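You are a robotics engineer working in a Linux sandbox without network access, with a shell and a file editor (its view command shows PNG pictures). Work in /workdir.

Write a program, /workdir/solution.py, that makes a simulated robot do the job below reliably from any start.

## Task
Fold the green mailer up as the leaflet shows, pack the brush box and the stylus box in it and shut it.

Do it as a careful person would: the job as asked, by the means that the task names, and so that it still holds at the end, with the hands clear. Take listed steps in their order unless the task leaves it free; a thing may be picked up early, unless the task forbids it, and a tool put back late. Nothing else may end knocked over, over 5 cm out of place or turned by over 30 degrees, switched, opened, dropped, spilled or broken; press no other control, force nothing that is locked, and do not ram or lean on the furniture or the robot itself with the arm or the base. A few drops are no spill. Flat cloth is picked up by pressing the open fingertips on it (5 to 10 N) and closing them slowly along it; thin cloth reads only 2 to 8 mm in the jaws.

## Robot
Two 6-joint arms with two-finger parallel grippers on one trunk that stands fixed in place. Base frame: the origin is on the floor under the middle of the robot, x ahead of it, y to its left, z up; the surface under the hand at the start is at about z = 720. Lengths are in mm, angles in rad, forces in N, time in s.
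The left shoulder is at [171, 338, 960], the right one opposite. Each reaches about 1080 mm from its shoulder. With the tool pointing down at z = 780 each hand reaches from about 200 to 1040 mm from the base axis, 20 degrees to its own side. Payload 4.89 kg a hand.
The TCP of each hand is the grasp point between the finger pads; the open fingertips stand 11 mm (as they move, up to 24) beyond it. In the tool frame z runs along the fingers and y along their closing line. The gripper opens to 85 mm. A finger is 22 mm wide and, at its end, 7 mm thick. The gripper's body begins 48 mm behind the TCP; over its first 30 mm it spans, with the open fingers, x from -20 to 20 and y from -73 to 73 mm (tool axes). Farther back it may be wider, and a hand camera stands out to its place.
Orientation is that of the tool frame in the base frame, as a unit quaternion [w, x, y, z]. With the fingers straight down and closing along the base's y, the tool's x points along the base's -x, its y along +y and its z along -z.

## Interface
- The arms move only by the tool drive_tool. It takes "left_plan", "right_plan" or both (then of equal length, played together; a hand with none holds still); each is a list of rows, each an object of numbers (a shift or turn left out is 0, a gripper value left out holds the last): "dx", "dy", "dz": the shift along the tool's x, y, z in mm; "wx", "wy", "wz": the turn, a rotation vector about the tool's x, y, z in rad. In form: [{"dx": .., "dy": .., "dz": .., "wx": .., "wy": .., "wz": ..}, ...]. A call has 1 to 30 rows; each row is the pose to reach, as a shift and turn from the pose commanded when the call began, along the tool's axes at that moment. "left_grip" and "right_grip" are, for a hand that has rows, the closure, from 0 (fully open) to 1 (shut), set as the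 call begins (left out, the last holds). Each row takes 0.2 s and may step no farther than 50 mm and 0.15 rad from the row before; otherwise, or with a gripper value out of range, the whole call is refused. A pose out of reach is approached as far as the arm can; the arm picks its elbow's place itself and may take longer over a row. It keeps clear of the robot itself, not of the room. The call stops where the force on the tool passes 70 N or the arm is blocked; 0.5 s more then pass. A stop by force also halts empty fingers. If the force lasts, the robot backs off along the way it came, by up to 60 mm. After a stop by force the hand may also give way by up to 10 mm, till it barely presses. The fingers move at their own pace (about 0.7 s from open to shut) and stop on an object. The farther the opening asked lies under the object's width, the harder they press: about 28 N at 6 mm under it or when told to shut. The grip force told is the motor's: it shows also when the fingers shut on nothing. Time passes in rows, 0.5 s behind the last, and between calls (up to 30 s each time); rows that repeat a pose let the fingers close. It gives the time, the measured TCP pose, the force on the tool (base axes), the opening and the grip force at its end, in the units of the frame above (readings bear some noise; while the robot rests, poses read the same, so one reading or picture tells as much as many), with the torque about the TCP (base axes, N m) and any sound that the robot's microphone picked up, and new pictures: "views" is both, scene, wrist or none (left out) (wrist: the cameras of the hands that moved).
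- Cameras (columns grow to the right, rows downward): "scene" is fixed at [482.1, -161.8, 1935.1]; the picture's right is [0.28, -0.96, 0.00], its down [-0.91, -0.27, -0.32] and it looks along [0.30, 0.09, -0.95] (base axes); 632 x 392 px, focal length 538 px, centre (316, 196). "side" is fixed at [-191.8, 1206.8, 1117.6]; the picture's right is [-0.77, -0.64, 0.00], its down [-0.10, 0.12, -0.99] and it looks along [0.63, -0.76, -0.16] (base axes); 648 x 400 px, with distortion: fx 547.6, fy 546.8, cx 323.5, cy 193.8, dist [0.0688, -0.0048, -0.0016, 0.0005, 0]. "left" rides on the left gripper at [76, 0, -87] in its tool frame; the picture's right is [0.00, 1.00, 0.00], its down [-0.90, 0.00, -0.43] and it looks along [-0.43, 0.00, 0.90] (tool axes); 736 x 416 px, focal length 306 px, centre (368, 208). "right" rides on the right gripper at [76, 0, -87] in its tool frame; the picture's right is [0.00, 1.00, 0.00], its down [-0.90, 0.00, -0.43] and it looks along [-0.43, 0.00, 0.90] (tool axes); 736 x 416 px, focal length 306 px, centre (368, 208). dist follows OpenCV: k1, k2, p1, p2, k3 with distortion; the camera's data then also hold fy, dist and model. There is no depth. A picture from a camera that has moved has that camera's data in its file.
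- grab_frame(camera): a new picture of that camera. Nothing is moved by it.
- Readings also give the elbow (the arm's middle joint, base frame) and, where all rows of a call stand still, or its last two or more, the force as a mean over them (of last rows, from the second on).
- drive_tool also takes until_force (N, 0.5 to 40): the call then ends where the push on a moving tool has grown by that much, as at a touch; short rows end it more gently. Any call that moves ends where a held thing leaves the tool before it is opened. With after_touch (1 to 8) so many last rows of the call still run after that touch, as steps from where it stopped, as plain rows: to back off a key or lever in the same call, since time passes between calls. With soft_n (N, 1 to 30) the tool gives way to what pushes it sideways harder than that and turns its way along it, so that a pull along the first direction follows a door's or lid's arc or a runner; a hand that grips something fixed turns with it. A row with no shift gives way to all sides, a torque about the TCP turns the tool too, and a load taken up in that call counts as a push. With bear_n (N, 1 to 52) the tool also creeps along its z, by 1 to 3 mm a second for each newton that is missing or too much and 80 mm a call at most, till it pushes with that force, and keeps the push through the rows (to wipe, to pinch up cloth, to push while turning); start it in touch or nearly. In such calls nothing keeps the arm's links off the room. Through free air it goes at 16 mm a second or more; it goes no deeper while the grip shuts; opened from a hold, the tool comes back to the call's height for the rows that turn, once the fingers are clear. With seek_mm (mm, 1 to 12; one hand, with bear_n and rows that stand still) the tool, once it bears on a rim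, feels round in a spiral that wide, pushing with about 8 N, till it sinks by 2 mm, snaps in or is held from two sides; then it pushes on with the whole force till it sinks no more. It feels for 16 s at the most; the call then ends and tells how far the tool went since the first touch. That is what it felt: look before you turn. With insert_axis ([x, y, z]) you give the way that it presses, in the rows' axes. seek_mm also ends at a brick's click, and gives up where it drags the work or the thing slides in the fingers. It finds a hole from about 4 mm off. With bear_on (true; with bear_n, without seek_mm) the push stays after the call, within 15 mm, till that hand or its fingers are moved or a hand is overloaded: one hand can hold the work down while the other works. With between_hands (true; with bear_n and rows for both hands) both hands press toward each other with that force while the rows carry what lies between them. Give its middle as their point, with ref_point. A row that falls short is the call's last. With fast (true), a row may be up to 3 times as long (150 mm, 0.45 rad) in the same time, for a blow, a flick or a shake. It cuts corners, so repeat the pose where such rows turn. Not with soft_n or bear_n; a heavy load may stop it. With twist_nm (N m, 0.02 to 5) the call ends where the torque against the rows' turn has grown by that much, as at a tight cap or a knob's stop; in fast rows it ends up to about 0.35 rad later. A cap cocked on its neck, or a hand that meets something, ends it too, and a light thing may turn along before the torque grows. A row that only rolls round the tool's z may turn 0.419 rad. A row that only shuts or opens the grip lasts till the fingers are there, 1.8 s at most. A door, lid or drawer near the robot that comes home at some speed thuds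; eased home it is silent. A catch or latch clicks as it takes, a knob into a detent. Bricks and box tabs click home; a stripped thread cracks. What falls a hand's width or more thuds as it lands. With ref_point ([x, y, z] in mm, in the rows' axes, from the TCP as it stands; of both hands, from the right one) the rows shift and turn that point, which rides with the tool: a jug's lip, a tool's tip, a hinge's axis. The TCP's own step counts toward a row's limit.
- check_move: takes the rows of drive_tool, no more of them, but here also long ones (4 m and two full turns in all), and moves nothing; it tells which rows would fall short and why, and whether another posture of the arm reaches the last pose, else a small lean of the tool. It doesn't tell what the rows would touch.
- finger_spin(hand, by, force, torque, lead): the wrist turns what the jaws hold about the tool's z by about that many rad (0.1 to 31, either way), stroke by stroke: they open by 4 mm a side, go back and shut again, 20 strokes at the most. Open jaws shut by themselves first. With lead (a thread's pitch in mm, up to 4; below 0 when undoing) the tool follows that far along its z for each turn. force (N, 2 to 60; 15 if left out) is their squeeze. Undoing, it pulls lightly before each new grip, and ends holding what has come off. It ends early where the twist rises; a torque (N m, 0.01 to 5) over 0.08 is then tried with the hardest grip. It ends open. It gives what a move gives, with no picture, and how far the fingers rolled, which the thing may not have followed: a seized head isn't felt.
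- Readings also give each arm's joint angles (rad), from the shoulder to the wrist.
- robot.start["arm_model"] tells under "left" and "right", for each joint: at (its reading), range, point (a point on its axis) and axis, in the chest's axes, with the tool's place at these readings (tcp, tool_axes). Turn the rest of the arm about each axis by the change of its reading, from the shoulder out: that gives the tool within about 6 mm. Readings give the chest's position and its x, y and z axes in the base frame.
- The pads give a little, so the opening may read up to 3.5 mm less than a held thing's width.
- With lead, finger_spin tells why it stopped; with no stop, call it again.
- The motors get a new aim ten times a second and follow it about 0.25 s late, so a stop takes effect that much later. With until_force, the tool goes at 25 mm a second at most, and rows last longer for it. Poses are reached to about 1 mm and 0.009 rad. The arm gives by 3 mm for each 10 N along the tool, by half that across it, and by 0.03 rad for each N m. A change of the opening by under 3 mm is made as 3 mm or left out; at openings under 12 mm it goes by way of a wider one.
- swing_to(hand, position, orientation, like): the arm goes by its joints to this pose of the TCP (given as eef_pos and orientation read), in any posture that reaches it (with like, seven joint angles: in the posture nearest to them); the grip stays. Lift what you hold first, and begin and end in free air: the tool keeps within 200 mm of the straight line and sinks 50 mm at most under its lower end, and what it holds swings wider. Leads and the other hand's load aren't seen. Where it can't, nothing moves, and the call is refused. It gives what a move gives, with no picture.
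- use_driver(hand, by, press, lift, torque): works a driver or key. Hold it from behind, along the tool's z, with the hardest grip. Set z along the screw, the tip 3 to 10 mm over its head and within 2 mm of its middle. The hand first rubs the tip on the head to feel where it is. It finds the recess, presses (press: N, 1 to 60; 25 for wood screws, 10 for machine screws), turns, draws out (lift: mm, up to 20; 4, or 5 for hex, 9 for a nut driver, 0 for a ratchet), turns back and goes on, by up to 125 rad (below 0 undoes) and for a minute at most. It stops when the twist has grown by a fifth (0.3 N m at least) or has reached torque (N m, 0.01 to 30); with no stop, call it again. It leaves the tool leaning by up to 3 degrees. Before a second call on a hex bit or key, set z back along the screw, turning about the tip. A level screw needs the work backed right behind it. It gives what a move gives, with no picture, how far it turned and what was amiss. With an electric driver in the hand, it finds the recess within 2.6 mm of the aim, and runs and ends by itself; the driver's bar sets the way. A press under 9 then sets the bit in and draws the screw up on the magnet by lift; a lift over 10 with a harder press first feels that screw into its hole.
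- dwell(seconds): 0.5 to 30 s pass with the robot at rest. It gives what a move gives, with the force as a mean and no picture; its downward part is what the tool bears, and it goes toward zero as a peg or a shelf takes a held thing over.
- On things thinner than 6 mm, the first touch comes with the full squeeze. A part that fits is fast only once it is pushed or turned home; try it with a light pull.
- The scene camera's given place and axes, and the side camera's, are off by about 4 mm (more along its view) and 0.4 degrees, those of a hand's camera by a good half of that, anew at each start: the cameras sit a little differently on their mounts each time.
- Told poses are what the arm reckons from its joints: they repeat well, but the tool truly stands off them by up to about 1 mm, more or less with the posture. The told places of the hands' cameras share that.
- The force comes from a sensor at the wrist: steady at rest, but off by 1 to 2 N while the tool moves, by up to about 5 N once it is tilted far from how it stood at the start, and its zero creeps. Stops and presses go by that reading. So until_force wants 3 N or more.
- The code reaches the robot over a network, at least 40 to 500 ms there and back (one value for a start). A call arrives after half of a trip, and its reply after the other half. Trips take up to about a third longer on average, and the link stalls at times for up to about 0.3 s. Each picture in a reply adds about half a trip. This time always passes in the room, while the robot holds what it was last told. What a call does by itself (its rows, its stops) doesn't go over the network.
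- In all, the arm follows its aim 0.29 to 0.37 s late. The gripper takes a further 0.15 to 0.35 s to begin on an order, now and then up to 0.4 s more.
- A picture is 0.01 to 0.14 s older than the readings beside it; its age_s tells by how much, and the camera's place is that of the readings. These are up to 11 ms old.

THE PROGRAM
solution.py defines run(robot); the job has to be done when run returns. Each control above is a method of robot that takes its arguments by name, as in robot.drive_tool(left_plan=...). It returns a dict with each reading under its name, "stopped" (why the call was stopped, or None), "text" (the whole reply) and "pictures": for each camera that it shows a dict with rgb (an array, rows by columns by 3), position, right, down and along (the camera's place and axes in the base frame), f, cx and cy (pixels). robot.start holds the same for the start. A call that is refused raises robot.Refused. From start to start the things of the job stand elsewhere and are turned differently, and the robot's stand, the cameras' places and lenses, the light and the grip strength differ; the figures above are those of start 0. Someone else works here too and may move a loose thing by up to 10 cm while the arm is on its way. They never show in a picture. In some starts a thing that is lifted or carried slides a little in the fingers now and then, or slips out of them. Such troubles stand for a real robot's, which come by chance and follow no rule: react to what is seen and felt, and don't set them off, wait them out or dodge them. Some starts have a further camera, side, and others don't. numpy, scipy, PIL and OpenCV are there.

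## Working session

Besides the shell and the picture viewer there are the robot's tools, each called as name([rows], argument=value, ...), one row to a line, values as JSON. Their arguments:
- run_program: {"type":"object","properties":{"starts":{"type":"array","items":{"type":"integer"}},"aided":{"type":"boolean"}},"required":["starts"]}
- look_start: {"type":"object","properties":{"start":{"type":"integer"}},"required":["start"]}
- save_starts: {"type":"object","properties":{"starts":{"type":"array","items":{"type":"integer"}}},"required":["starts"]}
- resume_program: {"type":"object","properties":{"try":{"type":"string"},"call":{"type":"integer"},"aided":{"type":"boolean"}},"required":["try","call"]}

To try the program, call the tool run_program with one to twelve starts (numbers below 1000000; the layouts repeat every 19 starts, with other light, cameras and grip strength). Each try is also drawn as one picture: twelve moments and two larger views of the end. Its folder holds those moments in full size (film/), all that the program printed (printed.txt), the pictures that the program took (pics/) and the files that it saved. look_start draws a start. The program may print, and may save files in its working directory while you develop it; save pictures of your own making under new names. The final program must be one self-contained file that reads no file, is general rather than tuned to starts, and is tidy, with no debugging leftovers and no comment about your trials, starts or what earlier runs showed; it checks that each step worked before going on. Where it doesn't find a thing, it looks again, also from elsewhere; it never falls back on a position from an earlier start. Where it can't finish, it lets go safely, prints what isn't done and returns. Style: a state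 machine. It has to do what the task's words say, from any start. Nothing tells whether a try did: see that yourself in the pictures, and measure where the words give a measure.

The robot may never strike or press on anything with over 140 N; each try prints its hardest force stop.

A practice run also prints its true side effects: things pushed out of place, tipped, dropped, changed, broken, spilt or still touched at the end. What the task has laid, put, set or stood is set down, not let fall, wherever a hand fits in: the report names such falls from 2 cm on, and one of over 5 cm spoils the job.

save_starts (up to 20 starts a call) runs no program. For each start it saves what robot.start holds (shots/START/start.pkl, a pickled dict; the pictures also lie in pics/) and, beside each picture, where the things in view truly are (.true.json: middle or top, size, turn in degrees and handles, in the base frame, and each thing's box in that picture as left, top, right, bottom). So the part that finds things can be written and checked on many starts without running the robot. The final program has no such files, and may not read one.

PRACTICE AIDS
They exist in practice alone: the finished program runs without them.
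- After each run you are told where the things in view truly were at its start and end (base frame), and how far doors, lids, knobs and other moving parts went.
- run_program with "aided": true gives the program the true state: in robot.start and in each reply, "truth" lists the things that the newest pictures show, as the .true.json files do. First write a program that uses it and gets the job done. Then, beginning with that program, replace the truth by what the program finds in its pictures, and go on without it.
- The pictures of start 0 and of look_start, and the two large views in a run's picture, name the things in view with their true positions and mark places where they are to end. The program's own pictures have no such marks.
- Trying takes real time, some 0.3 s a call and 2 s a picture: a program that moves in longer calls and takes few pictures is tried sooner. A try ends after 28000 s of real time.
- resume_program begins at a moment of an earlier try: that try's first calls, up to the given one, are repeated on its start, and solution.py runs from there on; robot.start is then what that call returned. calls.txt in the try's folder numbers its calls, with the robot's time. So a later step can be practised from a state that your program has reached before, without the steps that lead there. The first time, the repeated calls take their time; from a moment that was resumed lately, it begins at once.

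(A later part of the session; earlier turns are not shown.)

resume_program(try="024_start7", call=147, aided=true)

```text
start 7: the program ran to its end; ended at 434 s after 38 calls; force stops 0; side effects: post box front is still touched; picture: runs/025_start7/film.png
truly, at the start (base frame, mm): green mailer middle [826.0, -2.0, 721.0], turned 91.0 degrees; brush box middle [947.0, -244.0, 729.0], turned 63.0 degrees; green mailer inside top [822.0, -2.0, 723.0], turned 91.0 degrees; stylus box middle [931.0, 276.0, 729.0], turned -68.0 degrees; green mailer left lid wing middle [667.0, -102.0, 721.0], turned to 0.0 degrees (shut 90.0, open 0.0); green mailer left inner wall middle [828.0, -183.0, 721.0], turned to -0.0 degrees (shut 90.0, open 0.0); green mailer left back ear middle [748.0, -110.0, 721.0], turned to 0.0 degrees (shut 90.0, open 0.0); green mailer left wall top middle [827.0, -152.0, 721.0], turned to -0.0 degrees (shut 90.0, open 0.0); green mailer left outer wall middle [827.0, -119.0, 721.0], turned to -0.0 degrees (shut 90.0, open 0.0); green mailer right lid wing middle [665.0, 94.0, 721.0], turned to 0.0 degrees (shut 90.0, open 0.0); green mailer right inner wall middle [823.0, 180.0, 721.0], turned to -0.0 degrees (shut 90.0, open 0.0); green mailer lid middle [666.0, -4.0, 721.0], turned to -0.0 degrees (shut 90.0, open 0.0); green mailer right back ear middle [745.0, 105.0, 721.0], turned to 0.0 degrees (shut 90.0, open 0.0); green mailer tuck flap middle [591.0, -5.0, 721.0], turned to -0.0 degrees (shut 90.0, open 0.0); green mailer right wall top middle [824.0, 148.0, 721.0], turned to -0.0 degrees (shut 90.0, open 0.0); green mailer back wall middle [745.0, -3.0, 721.0], turned to -0.0 degrees (shut 90.0, open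 0.0)
truly, at the end (base frame, mm): green mailer middle [683.0, -15.0, 722.0], turned -52.0 degrees; brush box middle [947.0, -244.0, 729.0], turned 63.0 degrees; green mailer inside top [687.0, -13.0, 723.0], turned -52.0 degrees; stylus box middle [931.0, 276.0, 729.0], turned -68.0 degrees; green mailer front wall middle [643.0, -47.0, 750.0], turned to 89.6 degrees (shut 90.0, open 0.0); green mailer right front ear middle [713.0, -99.0, 749.0], turned to 91.2 degrees (shut 90.0, open 0.0); green mailer right back ear middle [765.0, -60.0, 754.0], turned to 88.6 degrees (shut 90.0, open 0.0); green mailer right outer wall middle [756.0, -107.0, 722.0], turned to 0.2 degrees (shut 90.0, open 0.0); green mailer back wall middle [729.0, 21.0, 750.0], turned to 76.7 degrees (shut 90.0, open 0.0); green mailer right wall top middle [776.0, -133.0, 722.0], turned to -0.3 degrees (shut 90.0, open 0.0); green mailer left front ear middle [608.0, 34.0, 749.0], turned to 90.0 degrees (shut 90.0, open 0.0); green mailer lid middle [735.0, 26.0, 828.0], turned to 12.4 degrees (shut 90.0, open 0.0); green mailer right lid wing middle [796.0, -52.0, 828.0], turned to 0.0 degrees (shut 90.0, open 0.0); green mailer left inner wall middle [623.0, 62.0, 785.0], turned to 68.6 degrees (shut 90.0, open 0.0); green mailer right inner wall middle [796.0, -157.0, 722.0], turned to 0.3 degrees (shut 90.0, open 0.0); green mailer left back ear middle [658.0, 75.0, 753.0], turned to 86.6 degrees (shut 90.0, open 0.0)
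truly, parts that move: green mailer left lid wing turns from 90 (shut) to 0 (open) degrees: 0 at the start, 0 to 1.3 on the way, 1.3 at the end; green mailer left inner wall turns from 90 (shut) to 0 (open) degrees: -0 at the start, -0 to 122.5 on the way, 68.6 at the end; green mailer left back ear turns from 90 (shut) to 0 (open) degrees: 0 at the start, -1.2 to 159.4 on the way, 86.6 at the end; green mailer left wall top turns from 90 (shut) to 0 (open) degrees: -0 at the start, -0 to 68.4 on the way, 45.8 at the end; green mailer left outer wall turns from 90 (shut) to 0 (open) degrees: -0 at the start, -0 to 90.6 on the way, 89.8 at the end; green mailer right lid wing turns from 90 (shut) to 0 (open) degrees: 0 at the start, 0 to 0 on the way, 0 at the end; green mailer right inner wall turns from 90 (shut) to 0 (open) degrees: -0 at the start, -0 to 0.3 on the way, 0.3 at the end; green mailer lid turns from 90 (shut) to 0 (open) degrees: -0 at the start, -0 to 12.7 on the way, 12.4 at the end
 M[684, -15, 721] yaw-52 t0 F=90 B=74 lfe=93 rfe=91 lbe=95 rbe=89 lo=80 lt=7 li=7 lw=1
[394] look 0.75 F=89.6(-1.5) B=74.5(-0.9) lid=12.5(+1.5) lfe=93.1(-3.3) lbe=94.7(-3.6) lo=43.0(-0.5) rfe=91.2(-0.2) rbe=88.6(+1.9) x=683.9(+1.7) y=-15.4(-0.5) yaw=-52.1(+0.4)
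[401] : L p[-149.5   -5.2   53.5] f[-2.9  0.7 -0.1] g76.0
       M[684, -15, 722] yaw-52 t0 F=90 B=74 lfe=93 rfe=91 lbe=95 rbe=89 lo=69 lt=2 li=2 lw=1
[403] : L p[-110.1   -6.2   70.5] f[-3.2  1.   0.2] g76.0
       M[684, -15, 722] yaw-52 t0 F=90 B=74 lfe=93 rfe=91 lbe=95 rbe=89 lo=90 lt=4 li=3 lw=1
[405] : L p[-95.   -5.9  61.1] f[-4.6  0.5  2.2] g76.3
       M[684, -15, 721] yaw-52 t0 F=90 B=74 lfe=93 rfe=91 lbe=95 rbe=89 lo=91 lt=16 li=13 lw=1
[408] : L p[-75.7  -6.2  55.3] f[-4.5  0.6  1.2] g85.6
       M[684, -15, 721] yaw-52 t0 F=90 B=74 lfe=93 rfe=91 lbe=95 rbe=89 lo=91 lt=36 li=13 lid=12 lw=1
[410] : L p[-67.   -7.1  48.3] f[-2.9  0.   1.1] g85.2
       M[684, -15, 721] yaw-52 t0 F=90 B=74 lfe=93 rfe=91 lbe=95 rbe=89 lo=90 lt=57 li=12 lid=12 lw=1
[413] : L p[-65.3  -7.8  42.3] f[-1.2  0.7  1.8] g70.4
       M[684, -15, 721] yaw-52 t0 F=90 B=75 lfe=93 rfe=91 lbe=99 rbe=89 lo=90 lt=68 li=23 lid=12 lw=1
[415] : L p[-67.9  -8.1  32.6] f[-0.5 -0.5  2.4] g60.1
       M[684, -15, 721] yaw-52 t0 F=90 B=75 lfe=93 rfe=91 lbe=100 rbe=89 lo=90 lt=65 li=50 lid=12 lw=1
[418] : L p[-72.9  -9.6  25.4] f[0.6 0.1 2.7] g48.0
       M[684, -15, 721] yaw-52 t0 F=90 B=75 lfe=93 rfe=91 lbe=90 rbe=89 lo=88 lt=65 li=71 lid=12 lw=1
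[420] : L p[-78.   -9.1  21.4] f[ 1.5 -1.   2.4] g35.3 STOP stopped in row 5 (left hand): the held thing left the tool; 
       M[683, -15, 722] yaw-52 t0 F=90 B=75 lfe=93 rfe=91 lbe=89 rbe=89 lo=88 lt=60 li=91 lid=12 lw=1
[422] : L p[-81.4  -9.9  20.3] f[3.9 0.3 4.5] g23.9
       M[682, -14, 721] yaw-52 t0 F=90 B=75 lfe=92 rfe=91 lbe=89 rbe=89 lo=89 lt=56 li=104 lid=12 lw=1
[424] : L p[-84.  -10.2  19.1] f[3.9 0.2 2. ] g18.3
       M[683, -14, 721] yaw-52 t0 F=90 B=76 lfe=91 rfe=91 lbe=89 rbe=89 lo=90 lt=54 li=114 lw=1
[426] : L p[-86.   -9.9  18.9] f[-3.7  0.8  4.3] g9.6
       M[684, -16, 722] yaw-52 t0 F=90 B=76 lfe=90 rfe=91 lbe=90 rbe=89 lo=90 lt=56 li=122 lw=1
[429] : L p[-85.4  -9.1  18.7] f[ 1.9 -0.7  0.4] g31.9
       M[683, -15, 722] yaw-52 t0 F=90 B=77 lfe=90 rfe=91 lbe=89 rbe=89 lo=90 lt=46 li=116 lw=1
[434] look 0.54 F=89.6(+1.1) B=76.8(-0.6) lid=12.4(+1.4) lfe=90.0(+3.1) lbe=86.6(+8.1) li=68.6(+21.4) rfe=91.2(+0.0) rbe=88.6(+1.4) x=680.5(+6.0) y=-10.9(-5.0) yaw=-52.1(+0.6)
```

```bash
cd /workdir/dev && ls -la && wc -l *.py && cat mk.sh && cat core.py model.py
```

```text
total 116
drwxr-xr-x 2 agent agent  4096 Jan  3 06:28 .
drwxr-xr-x 9 agent agent  4096 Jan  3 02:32 ..
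-rw-r--r-- 1 agent agent  3178 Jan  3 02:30 arm.py
-rw-r--r-- 1 agent agent  3655 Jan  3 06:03 core.py
-rw-r--r-- 1 agent agent  2063 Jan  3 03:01 dbg.py
-rw-r--r-- 1 agent agent  3556 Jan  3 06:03 dry.py
-rw-r--r-- 1 agent agent  1580 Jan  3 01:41 e1.py
-rw-r--r-- 1 agent agent   863 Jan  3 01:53 e2.py
-rw-r--r-- 1 agent agent   216 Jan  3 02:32 e3.py
-rw-r--r-- 1 agent agent   755 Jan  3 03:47 e4.py
-rw-r--r-- 1 agent agent   742 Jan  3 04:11 e5.py
-rw-r--r-- 1 agent agent   287 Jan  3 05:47 e6.py
-rw-r--r-- 1 agent agent   293 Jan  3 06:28 e7.py
-rw-r--r-- 1 agent agent  3968 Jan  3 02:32 fake.py
-rw-r--r-- 1 agent agent  7789 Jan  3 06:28 fold.py
-rw-r--r-- 1 agent agent  2451 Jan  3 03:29 hand.py
-rw-r--r-- 1 agent agent  6934 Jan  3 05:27 job.py
-rw-r--r-- 1 agent agent   139 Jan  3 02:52 ld.py
-rwxr-xr-x 1 agent agent   166 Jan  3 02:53 mk.sh
-rw-r--r-- 1 agent agent  2736 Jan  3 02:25 model.py
-rw-r--r-- 1 agent agent  1071 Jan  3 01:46 mont.py
-rw-r--r-- 1 agent agent  5959 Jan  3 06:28 paths.py
-rw-r--r-- 1 agent agent 10038 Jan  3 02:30 see.py
-rw-r--r-- 1 agent agent  2248 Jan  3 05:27 st7.py
   63 arm.py
  110 core.py
   32 dbg.py
   65 dry.py
   23 e1.py
   18 e2.py
    8 e3.py
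   24 e4.py
   15 e5.py
    8 e6.py
    5 e7.py
   70 fake.py
  156 fold.py
   73 hand.py
  129 job.py
    2 ld.py
   58 model.py
   18 mont.py
  135 paths.py
  191 see.py
   39 st7.py
 1242 total
#!/bin/sh
cd /workdir/dev; cat core.py model.py see.py arm.py hand.py paths.py job.py fold.py dbg.py st7.py $1 > ../solution.py; python3 -m py_compile ../solution.py
import math
import numpy as np
import cv2
from scipy.spatial.transform import Rotation

HANDS = ("left", "right")
OTHER = {"left": "right", "right": "left"}
UP = np.array([0.0, 0.0, 1.0])
KEYS = ("dx", "dy", "dz", "wx", "wy", "wz")


def unit(v):
    v = np.asarray(v, float)
    return v / np.linalg.norm(v)


def pose(position=(0, 0, 0), axes=None):
    t = np.eye(4)
    t[:3, 3] = position
    if axes is not None:
        t[:3, :3] = axes
    return t


def axes_of(z, x):
    z = unit(z)
    x = unit(np.asarray(x, float) - z * np.dot(x, z))
    return np.column_stack([x, np.cross(z, x), z])


def turn(axis, degrees, about=(0, 0, 0)):
    r = Rotation.from_rotvec(unit(axis) * math.radians(degrees)).as_matrix()
    about = np.asarray(about, float)
    return pose(about - r @ about, r)


def shift(x=0.0, y=0.0, z=0.0):
    return pose((x, y, z))


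def apply(t, points):
    return np.asarray(points, float) @ t[:3, :3].T + t[:3, 3]


def rotvec(a, b):
    return Rotation.from_matrix(a[:3, :3].T @ b[:3, :3]).as_rotvec()


def blend(a, b, s):
    r = a[:3, :3] @ Rotation.from_rotvec(rotvec(a, b) * s).as_matrix()
    return pose(a[:3, 3] + s * (b[:3, 3] - a[:3, 3]), r)


class Trouble(Exception):
    pass


class Rig:
    def __init__(self, robot):
        self.robot = robot
        self.last = robot.start
        self.aim = {h: self.measured(h) for h in HANDS}

    def measured(self, hand):
        w, x, y, z = self.last[hand + "_orientation"]
        return pose(self.last[hand + "_eef_pos"], Rotation.from_quat([x, y, z, w]).as_matrix())

    def force(self, hand):
        return np.array(self.last[hand + "_wrist_force"], float)

    def gap(self, hand):
        return self.last[hand + "_finger_gap"]

    def sync(self, *hands):
        for h in hands or HANDS:
            self.aim[h] = self.measured(h)

    def move(self, left=None, right=None, step=40.0, swing=0.13, rest=0, **options):
        ways = {h: w for h, w in zip(HANDS, (left, right)) if w is not None}
        ways = {h: [self.aim[h]] + ([w] if isinstance(w, np.ndarray) else list(w)) for h, w in ways.items()}
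        rows = {h: [] for h in ways}
        for k in range(1, max(map(len, ways.values()))):
            legs = {h: (w[min(k - 1, len(w) - 1)], w[min(k, len(w) - 1)]) for h, w in ways.items()}
            n = max(max(np.linalg.norm(b[:3, 3] - a[:3, 3]) / step, np.linalg.norm(rotvec(a, b)) / swing) for a, b in legs.values())
            n = max(1, math.ceil(n - 1e-6))
            for h, (a, b) in legs.items():
                rows[h] += [blend(a, b, (i + 1) / n) for i in range(n)]
        for h in rows:
            rows[h] += [rows[h][-1]] * rest
        count = len(next(iter(rows.values())))
        views = options.pop("views", None)
        for first in range(0, count, 30):
            call = dict(options)
            if views and first + 30 >= count:
                call["views"] = views
            for h in rows:
                a = self.aim[h]
                call[h + "_plan"] = [dict(zip(KEYS, map(float, [*(a[:3, :3].T @ (b[:3, 3] - a[:3, 3])), *rotvec(a, b)]))) for b in rows[h][first:first + 30]]
            self.last = self.robot.drive_tool(**call)
            if self.last["stopped"]:
                self.sync(*rows)
                break
            for h in rows:
                self.aim[h] = rows[h][first:first + 30][-1]
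            short = [h for h in rows if np.linalg.norm((self.measured(h) - self.aim[h])[:3, 3]) > 25]
            if short:
                print(self.last["text"])
                self.sync(*short)
                raise Trouble("the %s arm fell short of its pose" % short[0])
        return self.last


# ---------------------------------------------------------------- the mailer
# Its frame: origin under the middle of the floor, x along the long side, y toward the lid, z up.

CARD = 2.7
MID = CARD / 2
WALL_Y, WALL_H = 51.5, 58.1
EAR_X, SIDE_X, TOP_X, INNER_X, END_X = 84.8, 88.2, 146.3, 153.1, 209.8
LID_Y, TUCK_Y, END_Y, WING_X = 109.6, 209.1, 260.5, 77.0
SIDES = {"left": -1, "right": 1}


def mirrored(half):
    return half + [(-x, y) for x, y in reversed(half)]


def build_panels():
    """name -> (parent, a point on the crease, the crease's axis, outline in the flat blank)"""
    notch = [(0, -98.6), (5.5, -100.1), (9.5, -104.1), (11, -LID_Y)]
    panels = {
        "floor": (None, None, None, mirrored([(SIDE_X, -WALL_Y), (SIDE_X, WALL_Y)])),
        "front": ("floor", (0, -WALL_Y), (-1, 0), mirrored(notch + [(86, -LID_Y), (86, -WALL_Y)])[:-1]),
        "back": ("floor", (0, WALL_Y), (1, 0), mirrored([(86, WALL_Y), (86, LID_Y)])),
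        "lid": ("back", (0, LID_Y), (1, 0), mirrored([(78.4, LID_Y), (78.4, TUCK_Y)])),
        "tuck": ("lid", (0, TUCK_Y), (1, 0), mirrored([(74, TUCK_Y), (74, 240), (72.4, 248), (68, 254.5), (61.5, 259), (53.5, END_Y)])),
    }
    ear = [(EAR_X, 54.3), (129, 54.3), (133, 58.3), (133, 92), (108, 106), (EAR_X, 107.2)]
    wing = [(WING_X, 111.5), (88, 113.3), (99, 119), (110, 129.5), (120, 142.5), (127.3, 155), (127.3, 185.5), (WING_X, 203)]
    for side, s in SIDES.items():
        def flip(points, t=1):
            return [(s * x, t * y) for x, y in points]
        axis = (0, -s)
        panels.update({
            side + " front ear": ("front", (s * EAR_X, 0), axis, flip(ear, -1)),
            side + " back ear": ("back", (s * EAR_X, 0), axis, flip(ear)),
            side + " outer": ("floor", (s * SIDE_X, 0), axis, flip([(SIDE_X, -52.8), (147.7, -52.8), (147.7, 52.8), (SIDE_X, 52.8)])),
            side + " top": (side + " outer", (s * TOP_X, 0), axis, flip([(TOP_X, -49.3), (INNER_X, -49.3), (INNER_X, 49.3), (TOP_X, 49.3)])),
            side + " inner": (side + " top", (s * INNER_X, 0), axis, flip([(INNER_X, -49.2), (END_X, -46), (END_X, 46), (INNER_X, 49.2)])),
            side + " wing": ("lid", (s * WING_X, 0), axis, flip(wing)),
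        })
    return panels


PANELS = build_panels()


def panel_poses(angles):
    """Where each panel's flat outline goes at these fold angles (degrees; left out is flat)."""
    poses = {}
    for name, (parent, point, axis, _) in PANELS.items():
        poses[name] = np.eye(4) if parent is None else poses[parent] @ turn((*axis, 0), angles.get(name, 0.0), (*point, MID))
    return poses


def outline(name, z=MID):
    flat = np.array(PANELS[name][3], float)
    return np.column_stack([flat, np.full(len(flat), z)])
```

```bash
cd /workdir/dev && cat hand.py paths.py
```

```text
# ---------------------------------------------------------------- hand poses

OUTWARD = {"left": 90.0, "right": -90.0}
SOFTNESS = 0.37


def heading(degrees):
    return np.array([math.cos(math.radians(degrees)), math.sin(math.radians(degrees)), 0.0])


def bearing(v):
    return math.degrees(math.atan2(v[1], v[0]))


def wrap(degrees, middle=0.0):
    return (degrees - middle + 180) % 360 - 180 + middle


def stance(camera, lean=0.0, toward=0.0):
    """Fingers down with the camera on that bearing, then the hand leaned over toward a bearing."""
    return turn(heading(toward + 90), lean)[:3, :3] @ axes_of(-UP, heading(camera))


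def tip_at(point, axes, gap=0.0, spot=(0.0, 0.0)):
    """The tool pose that has a spot (tool x, y) of the fingertips' end plane at a point."""
    return pose(np.asarray(point, float) - axes @ (*spot, tip_length(gap)), axes)


def tip_of(t, gap=0.0):
    return apply(t, (0, 0, tip_length(gap)))


def standing(x, y, height, axes):
    """Shut fingers over a place, their lowest corner at that height."""
    return tip_at((x, y, height + 11 * abs(axes[2, 0]) + 6.5 * abs(axes[2, 1])), axes)


def touching(point, normal, axes):
    """Shut fingertips against a face, in front of a point of it."""
    pads, backs = gripper_parts(0)[:2]
    corners = np.vstack([p[p[:, 2] > tip_length(0) - 8] * (1, s, 1) for p in (pads, backs) for s in (-1, 1)]) - (0, 0, tip_length(0))
    return tip_at(point - normal * (corners @ axes.T @ normal).min(), axes)


def closure(gap):
    return float(np.clip(1 - gap / 85, 0, 1))


def pressed(t, newtons):
    """The command that bears straight down with that force, from a pose that just touches."""
    return raised(t, -SOFTNESS * newtons)


def raised(t, height):
    return shift(z=height) @ t


def passage(hand, a, b):
    """Poses from a to b that roll the wrist the way round that its joint allows."""
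    def split(t):
        tilt = np.cross(-UP, t[:3, 2])
        tilt *= math.acos(np.clip(-t[2, 2], -1, 1)) / max(np.linalg.norm(tilt), 1e-9)
        camera = bearing(Rotation.from_rotvec(-tilt).apply(t[:3, 0]))
        return np.r_[tip_of(t), tilt, wrap(camera, OUTWARD[hand] * 1.65)]

    ends = split(a), split(b)
    way = []
    for s in np.linspace(0, 1, 2 + int(abs(ends[1][6] - ends[0][6]) // 45))[1:]:
        v = ends[0] + s * (ends[1] - ends[0])
        way.append(tip_at(v[:3], Rotation.from_rotvec(v[3:6]).as_matrix() @ stance(v[6])))
    return way


# ---------------------------------------------------------------- fingertip paths, in the mailer's frame

BACK_X, FRONT_X = -20.0, 50.0
WING_EDGE = (-92.0, 197.8)
FLAP_GAP = 72.0
LEADING = (-11, 0)


def on_panel(name, angles, x, y, z=0.0):
    """Where a point of the flat blank is at these fold angles; z is 0 on the outside and CARD on the inside."""
    return apply(panel_poses(angles)[name], (x, y, z))


def sweep(first, last, step=8.0):
    return np.linspace(first, last, 2 + int(abs(last - first) // step))


def ramp(share, sideways=30.0):
    """The left hand's stance behind the lid: leaning away from it, and sideways toward its own shoulder."""
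    return turn((1, 0, 0), -45 * share)[:3, :3] @ stance(90, sideways * share, 180)


def at_edge(panel, angles, point, outward, depth=0.0, lean=None):
    """Shut fingers with their tips' corner on a panel's cut edge, pressed that deep into it; upright unless leaned."""
    t = panel_poses(angles)[panel]
    lean = sum(angles.values()) if lean is None else lean
    return t @ tip_at((*point, 0.3) - depth * heading(outward), stance(outward, lean, outward), spot=LEADING)


def lid_edge(angle, depth):
    return at_edge("left wing", dict(lid=angle), WING_EDGE, 109, depth)


def front_edge(angle, depth):
    return at_edge("front", dict(front=angle), (FRONT_X, -LID_Y), -90, depth)


def side_edge(side):
    s = SIDES[side]
    return lambda angle, depth: at_edge(side + " inner", side_angles(side, angle, 0, 0), (s * END_X, -20), 90 - 90 * s, depth)


def lid_push(angle, y=LID_Y + 7, bend=16.0):
    """The fingertips under the lid, near its left edge."""
    return tip_at(on_panel("lid", dict(back=angle, lid=bend), -67, y), ramp(1, 45), spot=LEADING)


def lid_scoop(rest):
    """Shut fingers come in under the raised far edge of the left wing, reach under the lid and slide down to its root."""
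    first, last = pose(axes=stance(109, 28, 109)), pose(axes=ramp(1, 45))
    way = []
    for angle, share, under in ((0, 0, 0), (3, 0.25, 1), (6, 0.55, 4), (9, 0.85, 9), (11, 1, 15), (12, 1, 23)):
        edge = on_panel("lid", dict(back=angle, lid=rest + 0.65 * angle), *WING_EDGE)
        if not way:
            start = (edge[2] - 12) / math.cos(math.radians(28))
        way.append(tip_at(edge, blend(first, last, share)[:3, :3], spot=LEADING) @ shift(z=start + under))
    return [shift(*(16 * heading(109))) @ way[0]] + way + [lid_push(a, y, rest + b) for a, y, b in ((17, 165, 9), (25, 145, 11), (36, 128, 9), (50, 117, 4))]


def wall_push(name, angle):
    """The fingertips on the outside of the front or back wall, standing at that angle."""
    share = np.clip((170 - angle) / 48, 0, 1)
    if name == "back":
        return tip_at(on_panel(name, {name: angle}, BACK_X, WALL_Y + 47), ramp(share), spot=LEADING)
    return tip_at(on_panel(name, {name: angle}, FRONT_X, -WALL_Y - 47), stance(-90, 5 + 30 * share, -90), spot=LEADING)


def flap_hold(side):
    """Open fingers standing on a flat side flap."""
    s = SIDES[side]
    return tip_at((s * 172, 0, CARD), stance(90 - 90 * s, 15, 90 - 90 * s), FLAP_GAP, (11, 0))


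def look_pose(hand):
    """High on the hand's own side, with the whole mailer in the camera's view."""
    outward = -90 + 75 * SIDES[hand]
    return tip_at(110 * heading(outward) + 290 * UP, stance(outward, 26, outward))


def slanted(s, outward, backward):
    """The camera toward the front, the hand leaning out to its side and then toward the back."""
    return turn((1, 0, 0), -backward)[:3, :3] @ stance(-90, outward, 90 - 90 * s)


def ear_push(side, wall, angles, angle):
    """The fingertips low on the outside of an ear that stands at that angle."""
    s, w, name = SIDES[side], (1 if wall == "back" else -1), "%s %s ear" % (side, wall)
    panel = panel_poses({**angles, name: angle})[name]
    if wall == "back":
        axes, height = slanted(s, np.interp(angle, (40, 90, 158), (45, 38, 16)), np.interp(angle, (0, 50, 90, 158), (2, -10, -26, -32))), 15
    else:
        axes, height = slanted(s, 15, np.interp(angle, (60, 130), (-10, 0))), 26
    t = touching(apply(panel, (s * (EAR_X + np.interp(angle, (30, 80), (41, 34))), w * (WALL_Y + height), 0)), -panel[:3, 2], axes)
    return raised(t, max(0.0, 6 - tip_of(t)[2] + 11 * abs(axes[2, 0]) + 6.5 * abs(axes[2, 1])))


def wall_grip(hand):
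    """The fingers on both faces of the upright front wall, on the hand's own side of the notch."""
    s = SIDES[hand]
    return tip_at((33 * s, -WALL_Y, 32), stance(90 - 90 * s, 25, 90 - 90 * s))


def side_angles(side, outer, top, inner):
    return {side + " outer": outer, side + " top": top, side + " inner": inner}


ROLL_Y = -10.0
ROLL = ((47, 0, 45, 76), (70, 0, 45, 76), (90, 5, 45, 76), (90, 25, 45, 85), (90, 48, 43, 85), (90, 75, 33, 70),
        (90, 95, 22, 59), (90, 120, 10, 48), (90, 143, 2, 35), (90, 162, 0, 23), (90, 174, 0, 14), (90, 180, 0, 9.5))


def roll_over(side, outer, bend, lean, gap):
    """The inner finger on a side flap's inner wall, turned over by that bend; the outer finger backs the outer wall."""
    s, top = SIDES[side], min(bend, 90)
    panel = panel_poses(side_angles(side, outer, top, bend - top))[side + " inner"]
    axes = slanted(s, lean, -5)
    corners = np.array([(0, -np.sign(s * axes[0, 1]) * (gap / 2 + y), z) for y, z in ((0, 0), (6.5, 0), (12.5, -7.5))]) @ axes.T
    nearest = corners[np.argmax(corners @ panel[:3, 2] + (1e-3, 0, 0))]
    return tip_at(apply(panel, (s * (INNER_X + 42), ROLL_Y, 0)) - nearest, axes, gap)


def overhead(t):
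    return raised(t, max(0.0, 245 - tip_of(t)[2]))


def behind(name):
    """Where the fingers come down clear of a wall that leans outward."""
    return shift(y=105) @ wall_push(name, 55) if name == "back" else shift(y=-30) @ wall_push(name, 21)


def aside(side, t):
    """Out beside the ears and wings, where the fingers can rise freely."""
    return tip_at((SIDES[side] * 178, tip_of(t)[1], 40), slanted(SIDES[side], 15, -12))
```

```bash
cd /workdir/dev && cat job.py fold.py
```

```text
# ---------------------------------------------------------------- the job

TABLE = 720.0
WORK_PLACE, WORK_YAW, TURNING_PLACE = (680.0, -20.0), -55.0, (715.0, -20.0)
CAGE_RANGE = 70.0


class Job(Rig):
    def __init__(self, robot, model):
        super().__init__(robot)
        chest = np.array(robot.start["chest position"])
        self.arms = {h: Arm(model[h], chest) for h in HANDS}
        self.box = dict(x=0.0, y=0.0, z=TABLE, yaw=0.0)
        self.level = {h: None for h in HANDS}
        self.keep = 0.575

    def floor(self, hand=None):
        """The mailer's frame, at the height at which this hand feels the table."""
        return floor_pose(dict(self.box, z=self.level.get(hand) or self.box["z"]))

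    def views(self, *cameras):
        """The newest pictures of these cameras, with the grippers blanked out."""
        found = []
        for camera in cameras:
            view = dict((self.last.get("pictures") or {}).get(camera) or self.robot.grab_frame(camera=camera)["pictures"][camera], camera=camera)
            hidden = np.zeros(view["rgb"].shape[:2], np.uint8)
            for hand in HANDS:
                for part in gripper_parts(self.gap(hand))[:11 if hand == camera else None]:
                    corners = apply(self.measured(hand), part)
                    if ((corners - view["position"]) @ view["along"]).min() > 5:
                        cv2.fillConvexPoly(hidden, cv2.convexHull(project(view, corners).astype(np.int32)), 1)
            hidden = cv2.dilate(hidden, np.ones((7, 7), np.uint8)) > 0
            found.append(dict(view, hidden=hidden, green=np.where(hidden, np.nan, greenness(view["rgb"]))))
        return found

    def travel(self, left=None, right=None, **options):
        """Moves through free air by the given poses."""
        ways = {}
        for hand, goals in zip(HANDS, (left, right)):
            if goals is not None:
                goals = [self.aim[hand]] + ([goals] if isinstance(goals, np.ndarray) else list(goals))
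                ways[hand] = [passage(hand, a, b) for a, b in zip(goals, goals[1:])]
        for legs in zip(*ways.values()):
            count = max(map(len, legs))
            for leg in legs:
                leg += [leg[-1]] * (count - len(leg))
        return self.move(**{h: sum(legs, []) for h, legs in ways.items()}, step=45, swing=0.14, **options)

    def reaches(self, hand, t):
        q = self.arms[hand].inverse(t, self.last[hand + "_joint angles"])
        return q is not None and q[3] > 0.3

    def within_reach(self, hand, build):
        """build(lean, toward) with the least lean toward the shoulder that brings the pose within reach."""
        for lean in range(0, 50, 4):
            t = build(lean, bearing(self.arms[hand].points[0] - build(0, 0)[:3, 3]))
            if self.reaches(hand, t):
                return t
        raise Trouble("a place is out of the %s hand's reach" % hand)

    def touch_table(self, hand):
        """Lowers shut fingers till they touch, and notes the table's height."""
        self.move(**{hand: raised(self.aim[hand], -16)}, step=1.5, until_force=3)
        if not self.last["stopped"]:
            raise Trouble("the table was not felt")
        t = self.measured(hand)
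        self.level[hand] = tip_of(t)[2] - 11 * abs(t[2, 0]) - 6.5 * abs(t[2, 1])

    # ------------------------------------------------------------ the flat blank

    def cage_pose(self, hand, frame, corner, play, height):
        sx, sy = corner
        x, y, _ = apply(frame, (sx * (144 + play), sy * (59.3 + play), 0))
        camera = bearing(sx * frame[:3, 0])
        return self.within_reach(hand, lambda lean, toward: standing(x, y, (self.level[hand] or TABLE) + height, stance(camera, lean, toward)))

    def cage_plan(self, rest):
        """The opposite corners to push the blank by, and how far they let it turn."""
        options = []
        for corner in ((1, 1), (1, -1), (-1, 1), (-1, -1)):
            off = wrap(self.box["yaw"] + bearing((corner[0] * 144, corner[1] * 59.3)) - 90)
            if abs(off) <= CAGE_RANGE:
                swing = float(np.clip(rest, -CAGE_RANGE - off, CAGE_RANGE - off))
                last = swing == rest
                options.append((abs(swing) - 0.01 * last * max(abs(off), abs(off + swing)), corner, swing))
        _, corner, swing = max(options)
        return {"left": corner, "right": (-corner[0], -corner[1])}, swing

    def fit_blank(self, views, slack=15.0, reaches=(15, 10, 6, 4, 2.5, 2), cameras=()):
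        free = dict(x=slack, y=slack, yaw=slack / 2)
        free.update({(c, i): 1.5 if i < 3 else 0.2 for c in cameras for i in range(6)})
        self.box, tally = fit(views, self.box, free, reaches)
        return agreement(tally)

    def shift_blank(self):
        rest = wrap(WORK_YAW - self.box["yaw"])
        corners, swing = self.cage_plan(rest)
        self.travel(**{h: [raised(self.aim[h], max(0, 830 - tip_of(self.aim[h])[2])), self.cage_pose(h, self.floor(), corners[h], 8, 110)] for h in HANDS},
                    left_grip=1, right_grip=1, rest=1, views="wrist")
        print("hover", self.fit_blank(self.views(*HANDS)), self.box)
        frame = self.floor()
        self.move(**{h: self.cage_pose(h, frame, corners[h], 8, 8 if self.level[h] is None else 4) for h in HANDS})
        for hand in HANDS:
            if self.level[hand] is None:
                self.touch_table(hand)
        yaw, place = self.box["yaw"], np.array([self.box["x"], self.box["y"]])
        middle = np.array(TURNING_PLACE)
        frames = [shift(*(place + s * (middle - place))) @ turn(UP, yaw) for s in np.linspace(0, 1, 5)]
        frames += [shift(*middle) @ turn(UP, yaw + s * swing) for s in np.linspace(0, 1, 2 + int(abs(swing) // 6))[1:]]
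        if swing == rest:
            frames.append(shift(*WORK_PLACE) @ turn(UP, WORK_YAW))
        self.move(**{h: [self.cage_pose(h, frame, corners[h], play, -0.3) for play in (8, 1.5)] for h in HANDS}, step=4)
        show(self, "caged")
        self.move(**{h: [self.cage_pose(h, f, corners[h], 1.5, -0.3) for f in frames] for h in HANDS}, step=16, rest=1)
        show(self, "moved")
        self.box.update(x=frames[-1][0, 3], y=frames[-1][1, 3], yaw=wrap(yaw + swing))
        self.move(**{h: [self.cage_pose(h, frames[-1], corners[h], *p) for p in ((4, 3), (8, 110))] for h in HANDS})
        return swing == rest

    def calibrate(self):
        views = []
        for left, right in (((-60, 150, 100), (60, -110, -80)), ((-140, 20, 180), (140, 20, 0)), ((-100, -70, 250), (110, 130, 40))):
            self.travel(**{h: self.floor() @ tip_at((x, y, 120), stance(c)) for h, (x, y, c) in zip(HANDS, (left, right))}, rest=2, views="wrist")
            show(self, "cal")
            views += self.views(*HANDS)
        self.box["z"] = float(np.mean(list(self.level.values())))
        print("cal", self.fit_blank(views, cameras=HANDS, reaches=(10, 6, 4, 3, 2, 2, 1.5)), self.box)

    # ------------------------------------------------------------ folding

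    def go(self, **ways):
        """travel(), with poses in the mailer's frame."""
        return self.travel(**self.framed(ways))

    def work(self, **ways):
        """move(), with poses in the mailer's frame."""
        return self.move(**self.framed(ways))

    def framed(self, ways):
        return {k: list(self.floor(k) @ np.reshape(v, (-1, 4, 4))) if k in HANDS else v for k, v in ways.items()}

    def local(self, hand):
        return np.linalg.inv(self.floor(hand)) @ self.aim[hand]

    def press(self, hand, t, newtons=25.0):
        """Sets the fingertips down at a touching pose and bears on it with that force."""
        self.work(**{hand: raised(t, 6)}, rest=2)
        idle = self.force(hand)[2]
        self.work(**{hand: [t, pressed(t, newtons)]}, step=5, rest=2)
        for _ in range(3):
            missing = newtons - (self.force(hand)[2] - idle)
            if abs(missing) < 0.25 * newtons:
                return
            self.move(**{hand: pressed(self.aim[hand], min(missing, 12.0))}, step=5, rest=2)
        raise Trouble("the %s hand finds nothing firm to hold down" % hand)

    def enter(self, **ways):
        """Comes down from above on the first of each hand's poses."""
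        return self.go(**{k: [overhead(v[0])] + v if k in HANDS else v for k, v in ways.items()})

    def leave(self, **ways):
        """Goes by each hand's poses, then straight up, and looks at the mailer."""
        self.go(**{k: v + [overhead((v or [self.local(k)])[-1]), look_pose(k)] if k in HANDS else v for k, v in ways.items()}, rest=2, views="wrist")
        self.look(*(h for h in HANDS if h in ways))

    def look(self, *hands):
        free = dict(x=3.0, y=3.0, yaw=1.5)
        free.update({n: 4.0 for n in PANELS if n in self.box})
        self.box, self.tally = fit(self.views(*hands), self.box, free, (10, 7, 5, 3, 2, 2))
        dev_look(self, hands)

    def hold_down(self, hand, t, newtons=25.0, gap=0.0):
        self.enter(**{hand: [raised(t, 20)], hand + "_grip": closure(gap)})
        self.press(hand, t, newtons)

    def grip_front(self, hand):
        t = wall_grip(hand)
        self.enter(**{hand: [t @ shift(z=-50), t], hand + "_grip": closure(30)}, rest=1)
        self.work(**{hand: t, hand + "_grip": 1}, rest=6)
        self.work(**{hand: pressed(t, 8)}, rest=1)
        sh(self, "grip", [hand])

    def free_front(self, hand):
        t = wall_grip(hand)
        self.work(**{hand: t, hand + "_grip": closure(30)}, rest=4)
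        return [t @ shift(z=-50)]

    def lift_edge(self, hand, edge, angle, seconds, newtons=10.0):
        """Butts the fingertips against a flat panel's cut edge and carries it up by friction, so that it stays raised."""
        beside = edge(0, -8)
        self.enter(**{hand: [raised(beside, 20), raised(beside, 5)], hand + "_grip": 1}, rest=3)
        idle = self.force(hand)
        self.work(**{hand: raised(beside, -2.8)}, step=4, rest=3)
        table = tip_of(np.linalg.inv(self.floor(hand)) @ self.measured(hand))[2]
        sh(self, "table %.1f" % table, [hand])
        self.work(**{hand: raised(beside, table)}, rest=1)
        depth, hold = SOFTNESS * newtons, self.local(OTHER[hand])
        for _ in range(5):
            brace = shift(*(0.45 * depth * beside[:3, 0])) @ hold
            self.work(**{hand: raised(edge(0, depth), table), OTHER[hand]: brace}, step=4, rest=3)
            push = (self.force(hand) - idle) @ self.aim[hand][:3, 0]
            sh(self, "edge %.1f %.1f" % (depth, push), [hand])
            if push > 0.85 * newtons:
                break
            depth += min(0.45 * (newtons - push), 3.0)
        else:
            raise Trouble("the edge of the card was not felt")
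        way = [raised(edge(a, depth), table) for a in sweep(0, angle, 5)[1:]]
        self.work(**{hand: way[:1]}, step=2.5)
        for t in way[1:] if SLOW else ():
            self.work(**{hand: t}, step=5, rest=1); dev_peek(self, hand)
        if not SLOW:
            self.work(**{hand: way[1:]}, step=5, rest=1)
        self.last = self.robot.dwell(seconds=seconds)
        dev_peek(self, hand)
        return [edge(angle, -6), shift(*(14 * beside[:3, 0])) @ edge(0.6 * angle, -6)]

    def bend(self, hand, push, angle, seconds=8.0):
        """Folds a panel far over, holds it so that the crease sets, and lets it come back."""
        self.work(**{hand: [push(a) for a in angle]}, step=15, rest=1)
        self.last = self.robot.dwell(seconds=seconds)
        dev_peek(self, hand)

    def lift_back(self):
        hold = standing(-25, -24, CARD, stance(0, 48, -90))
        self.hold_down("right", hold, 30)
        away = self.lift_edge("left", lid_edge, 36, 5, 12)
        way = lid_scoop(14)
        self.work(left=away + way[:1], step=20); dev_peek(self, "left")
        for t in way[1:] if SLOW else ():
            self.work(left=t, step=10, rest=1); dev_peek(self, "left")
        if not SLOW:
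            self.work(left=way[1:], step=10)
        self.bend("left", lid_push, sweep(62, 105, 12))
        self.box.update(back=105 * self.keep, lid=15.0, tuck=0.0)
        self.work(left=[lid_push(a) for a in (90, 70, 50)] + [shift(-90, 60) @ lid_push(50)])
        self.leave(left=[], right=[raised(hold, 30)])

    def lift_front(self, angle):
        hold = standing(5, 24, CARD, slanted(-1, 35, -3))
        self.enter(left=[hold @ shift(z=-90), hold @ shift(z=-20)], left_grip=1)
        self.press("left", hold, 42)
        away = self.lift_edge("right", front_edge, 62, 3, 21)
        self.work(right=away + [behind("front")], step=20); dev_peek(self, "right")
        self.bend("right", lambda a: wall_push("front", a), sweep(21, angle, 12))
        self.box.update(front=angle * self.keep)
        self.work(right=[wall_push("front", a) for a in sweep(angle, 70, 15)[1:]] + [behind("front")])
        self.leave(left=[raised(hold, 5), hold @ shift(z=-90)], right=[])

    def set_back(self, angle):
        self.hold_down('right', flap_hold('right'), 35, FLAP_GAP)
        self.enter(left=[behind("back")], left_grip=1)
        self.bend("left", lambda a: wall_push("back", a), sweep(55, angle, 12))
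        self.box["back"] = angle * self.keep
        self.work(left=[wall_push("back", a) for a in sweep(angle, 70, 15)[1:]] + [behind("back")])
        self.leave(left=[], right=[raised(flap_hold('right'), 20)])

    def set_ear(self, side, wall, angle):
        name = "%s %s ear" % (side, wall)
        start = self.box.get(name, 0.0) - 20

        def push(a):
            return ear_push(side, wall, self.box, a)
        self.enter(**{side: [aside(side, push(start)), push(start)], side + "_grip": 1})
        self.bend(side, push, sweep(start, angle, 12))
        self.work(**{side: [push(a) for a in sweep(angle, 65, 15)[1:]]}, step=20)
        self.box[name] = angle * self.keep
        self.leave(**{side: [aside(side, push(65))]})

    def lift_side(self, side):
        away = self.lift_edge(side, side_edge(side), 86, 5, 8.5)
        self.box.update(side_angles(side, 86 * self.keep, 0.0, 0.0))
        self.leave(**{side: away[:1]})

    def roll_side(self, side):
        way = [roll_over(side, *stage) for stage in ROLL]
        self.enter(**{side: [shift(SIDES[side] * 35) @ way[0], way[0]], side + "_grip": closure(ROLL[0][3])})
        for stage, t, after in zip(ROLL, way, way[1:] + way[-1:]):
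            gap = stage[3] if stage[3] > 10 else 3
            self.work(**{side: [t, t, t, after], side + "_grip": closure(gap)}, step=12, rest=1); dev_peek(self, side)
        self.work(**{side: way[-1], side + "_grip": closure(32)}, rest=4); dev_peek(self, side)
        self.box.update(side_angles(side, 90.0, 90.0, 90.0))
        self.leave(**{side: [raised(way[-1], 60)]})
```

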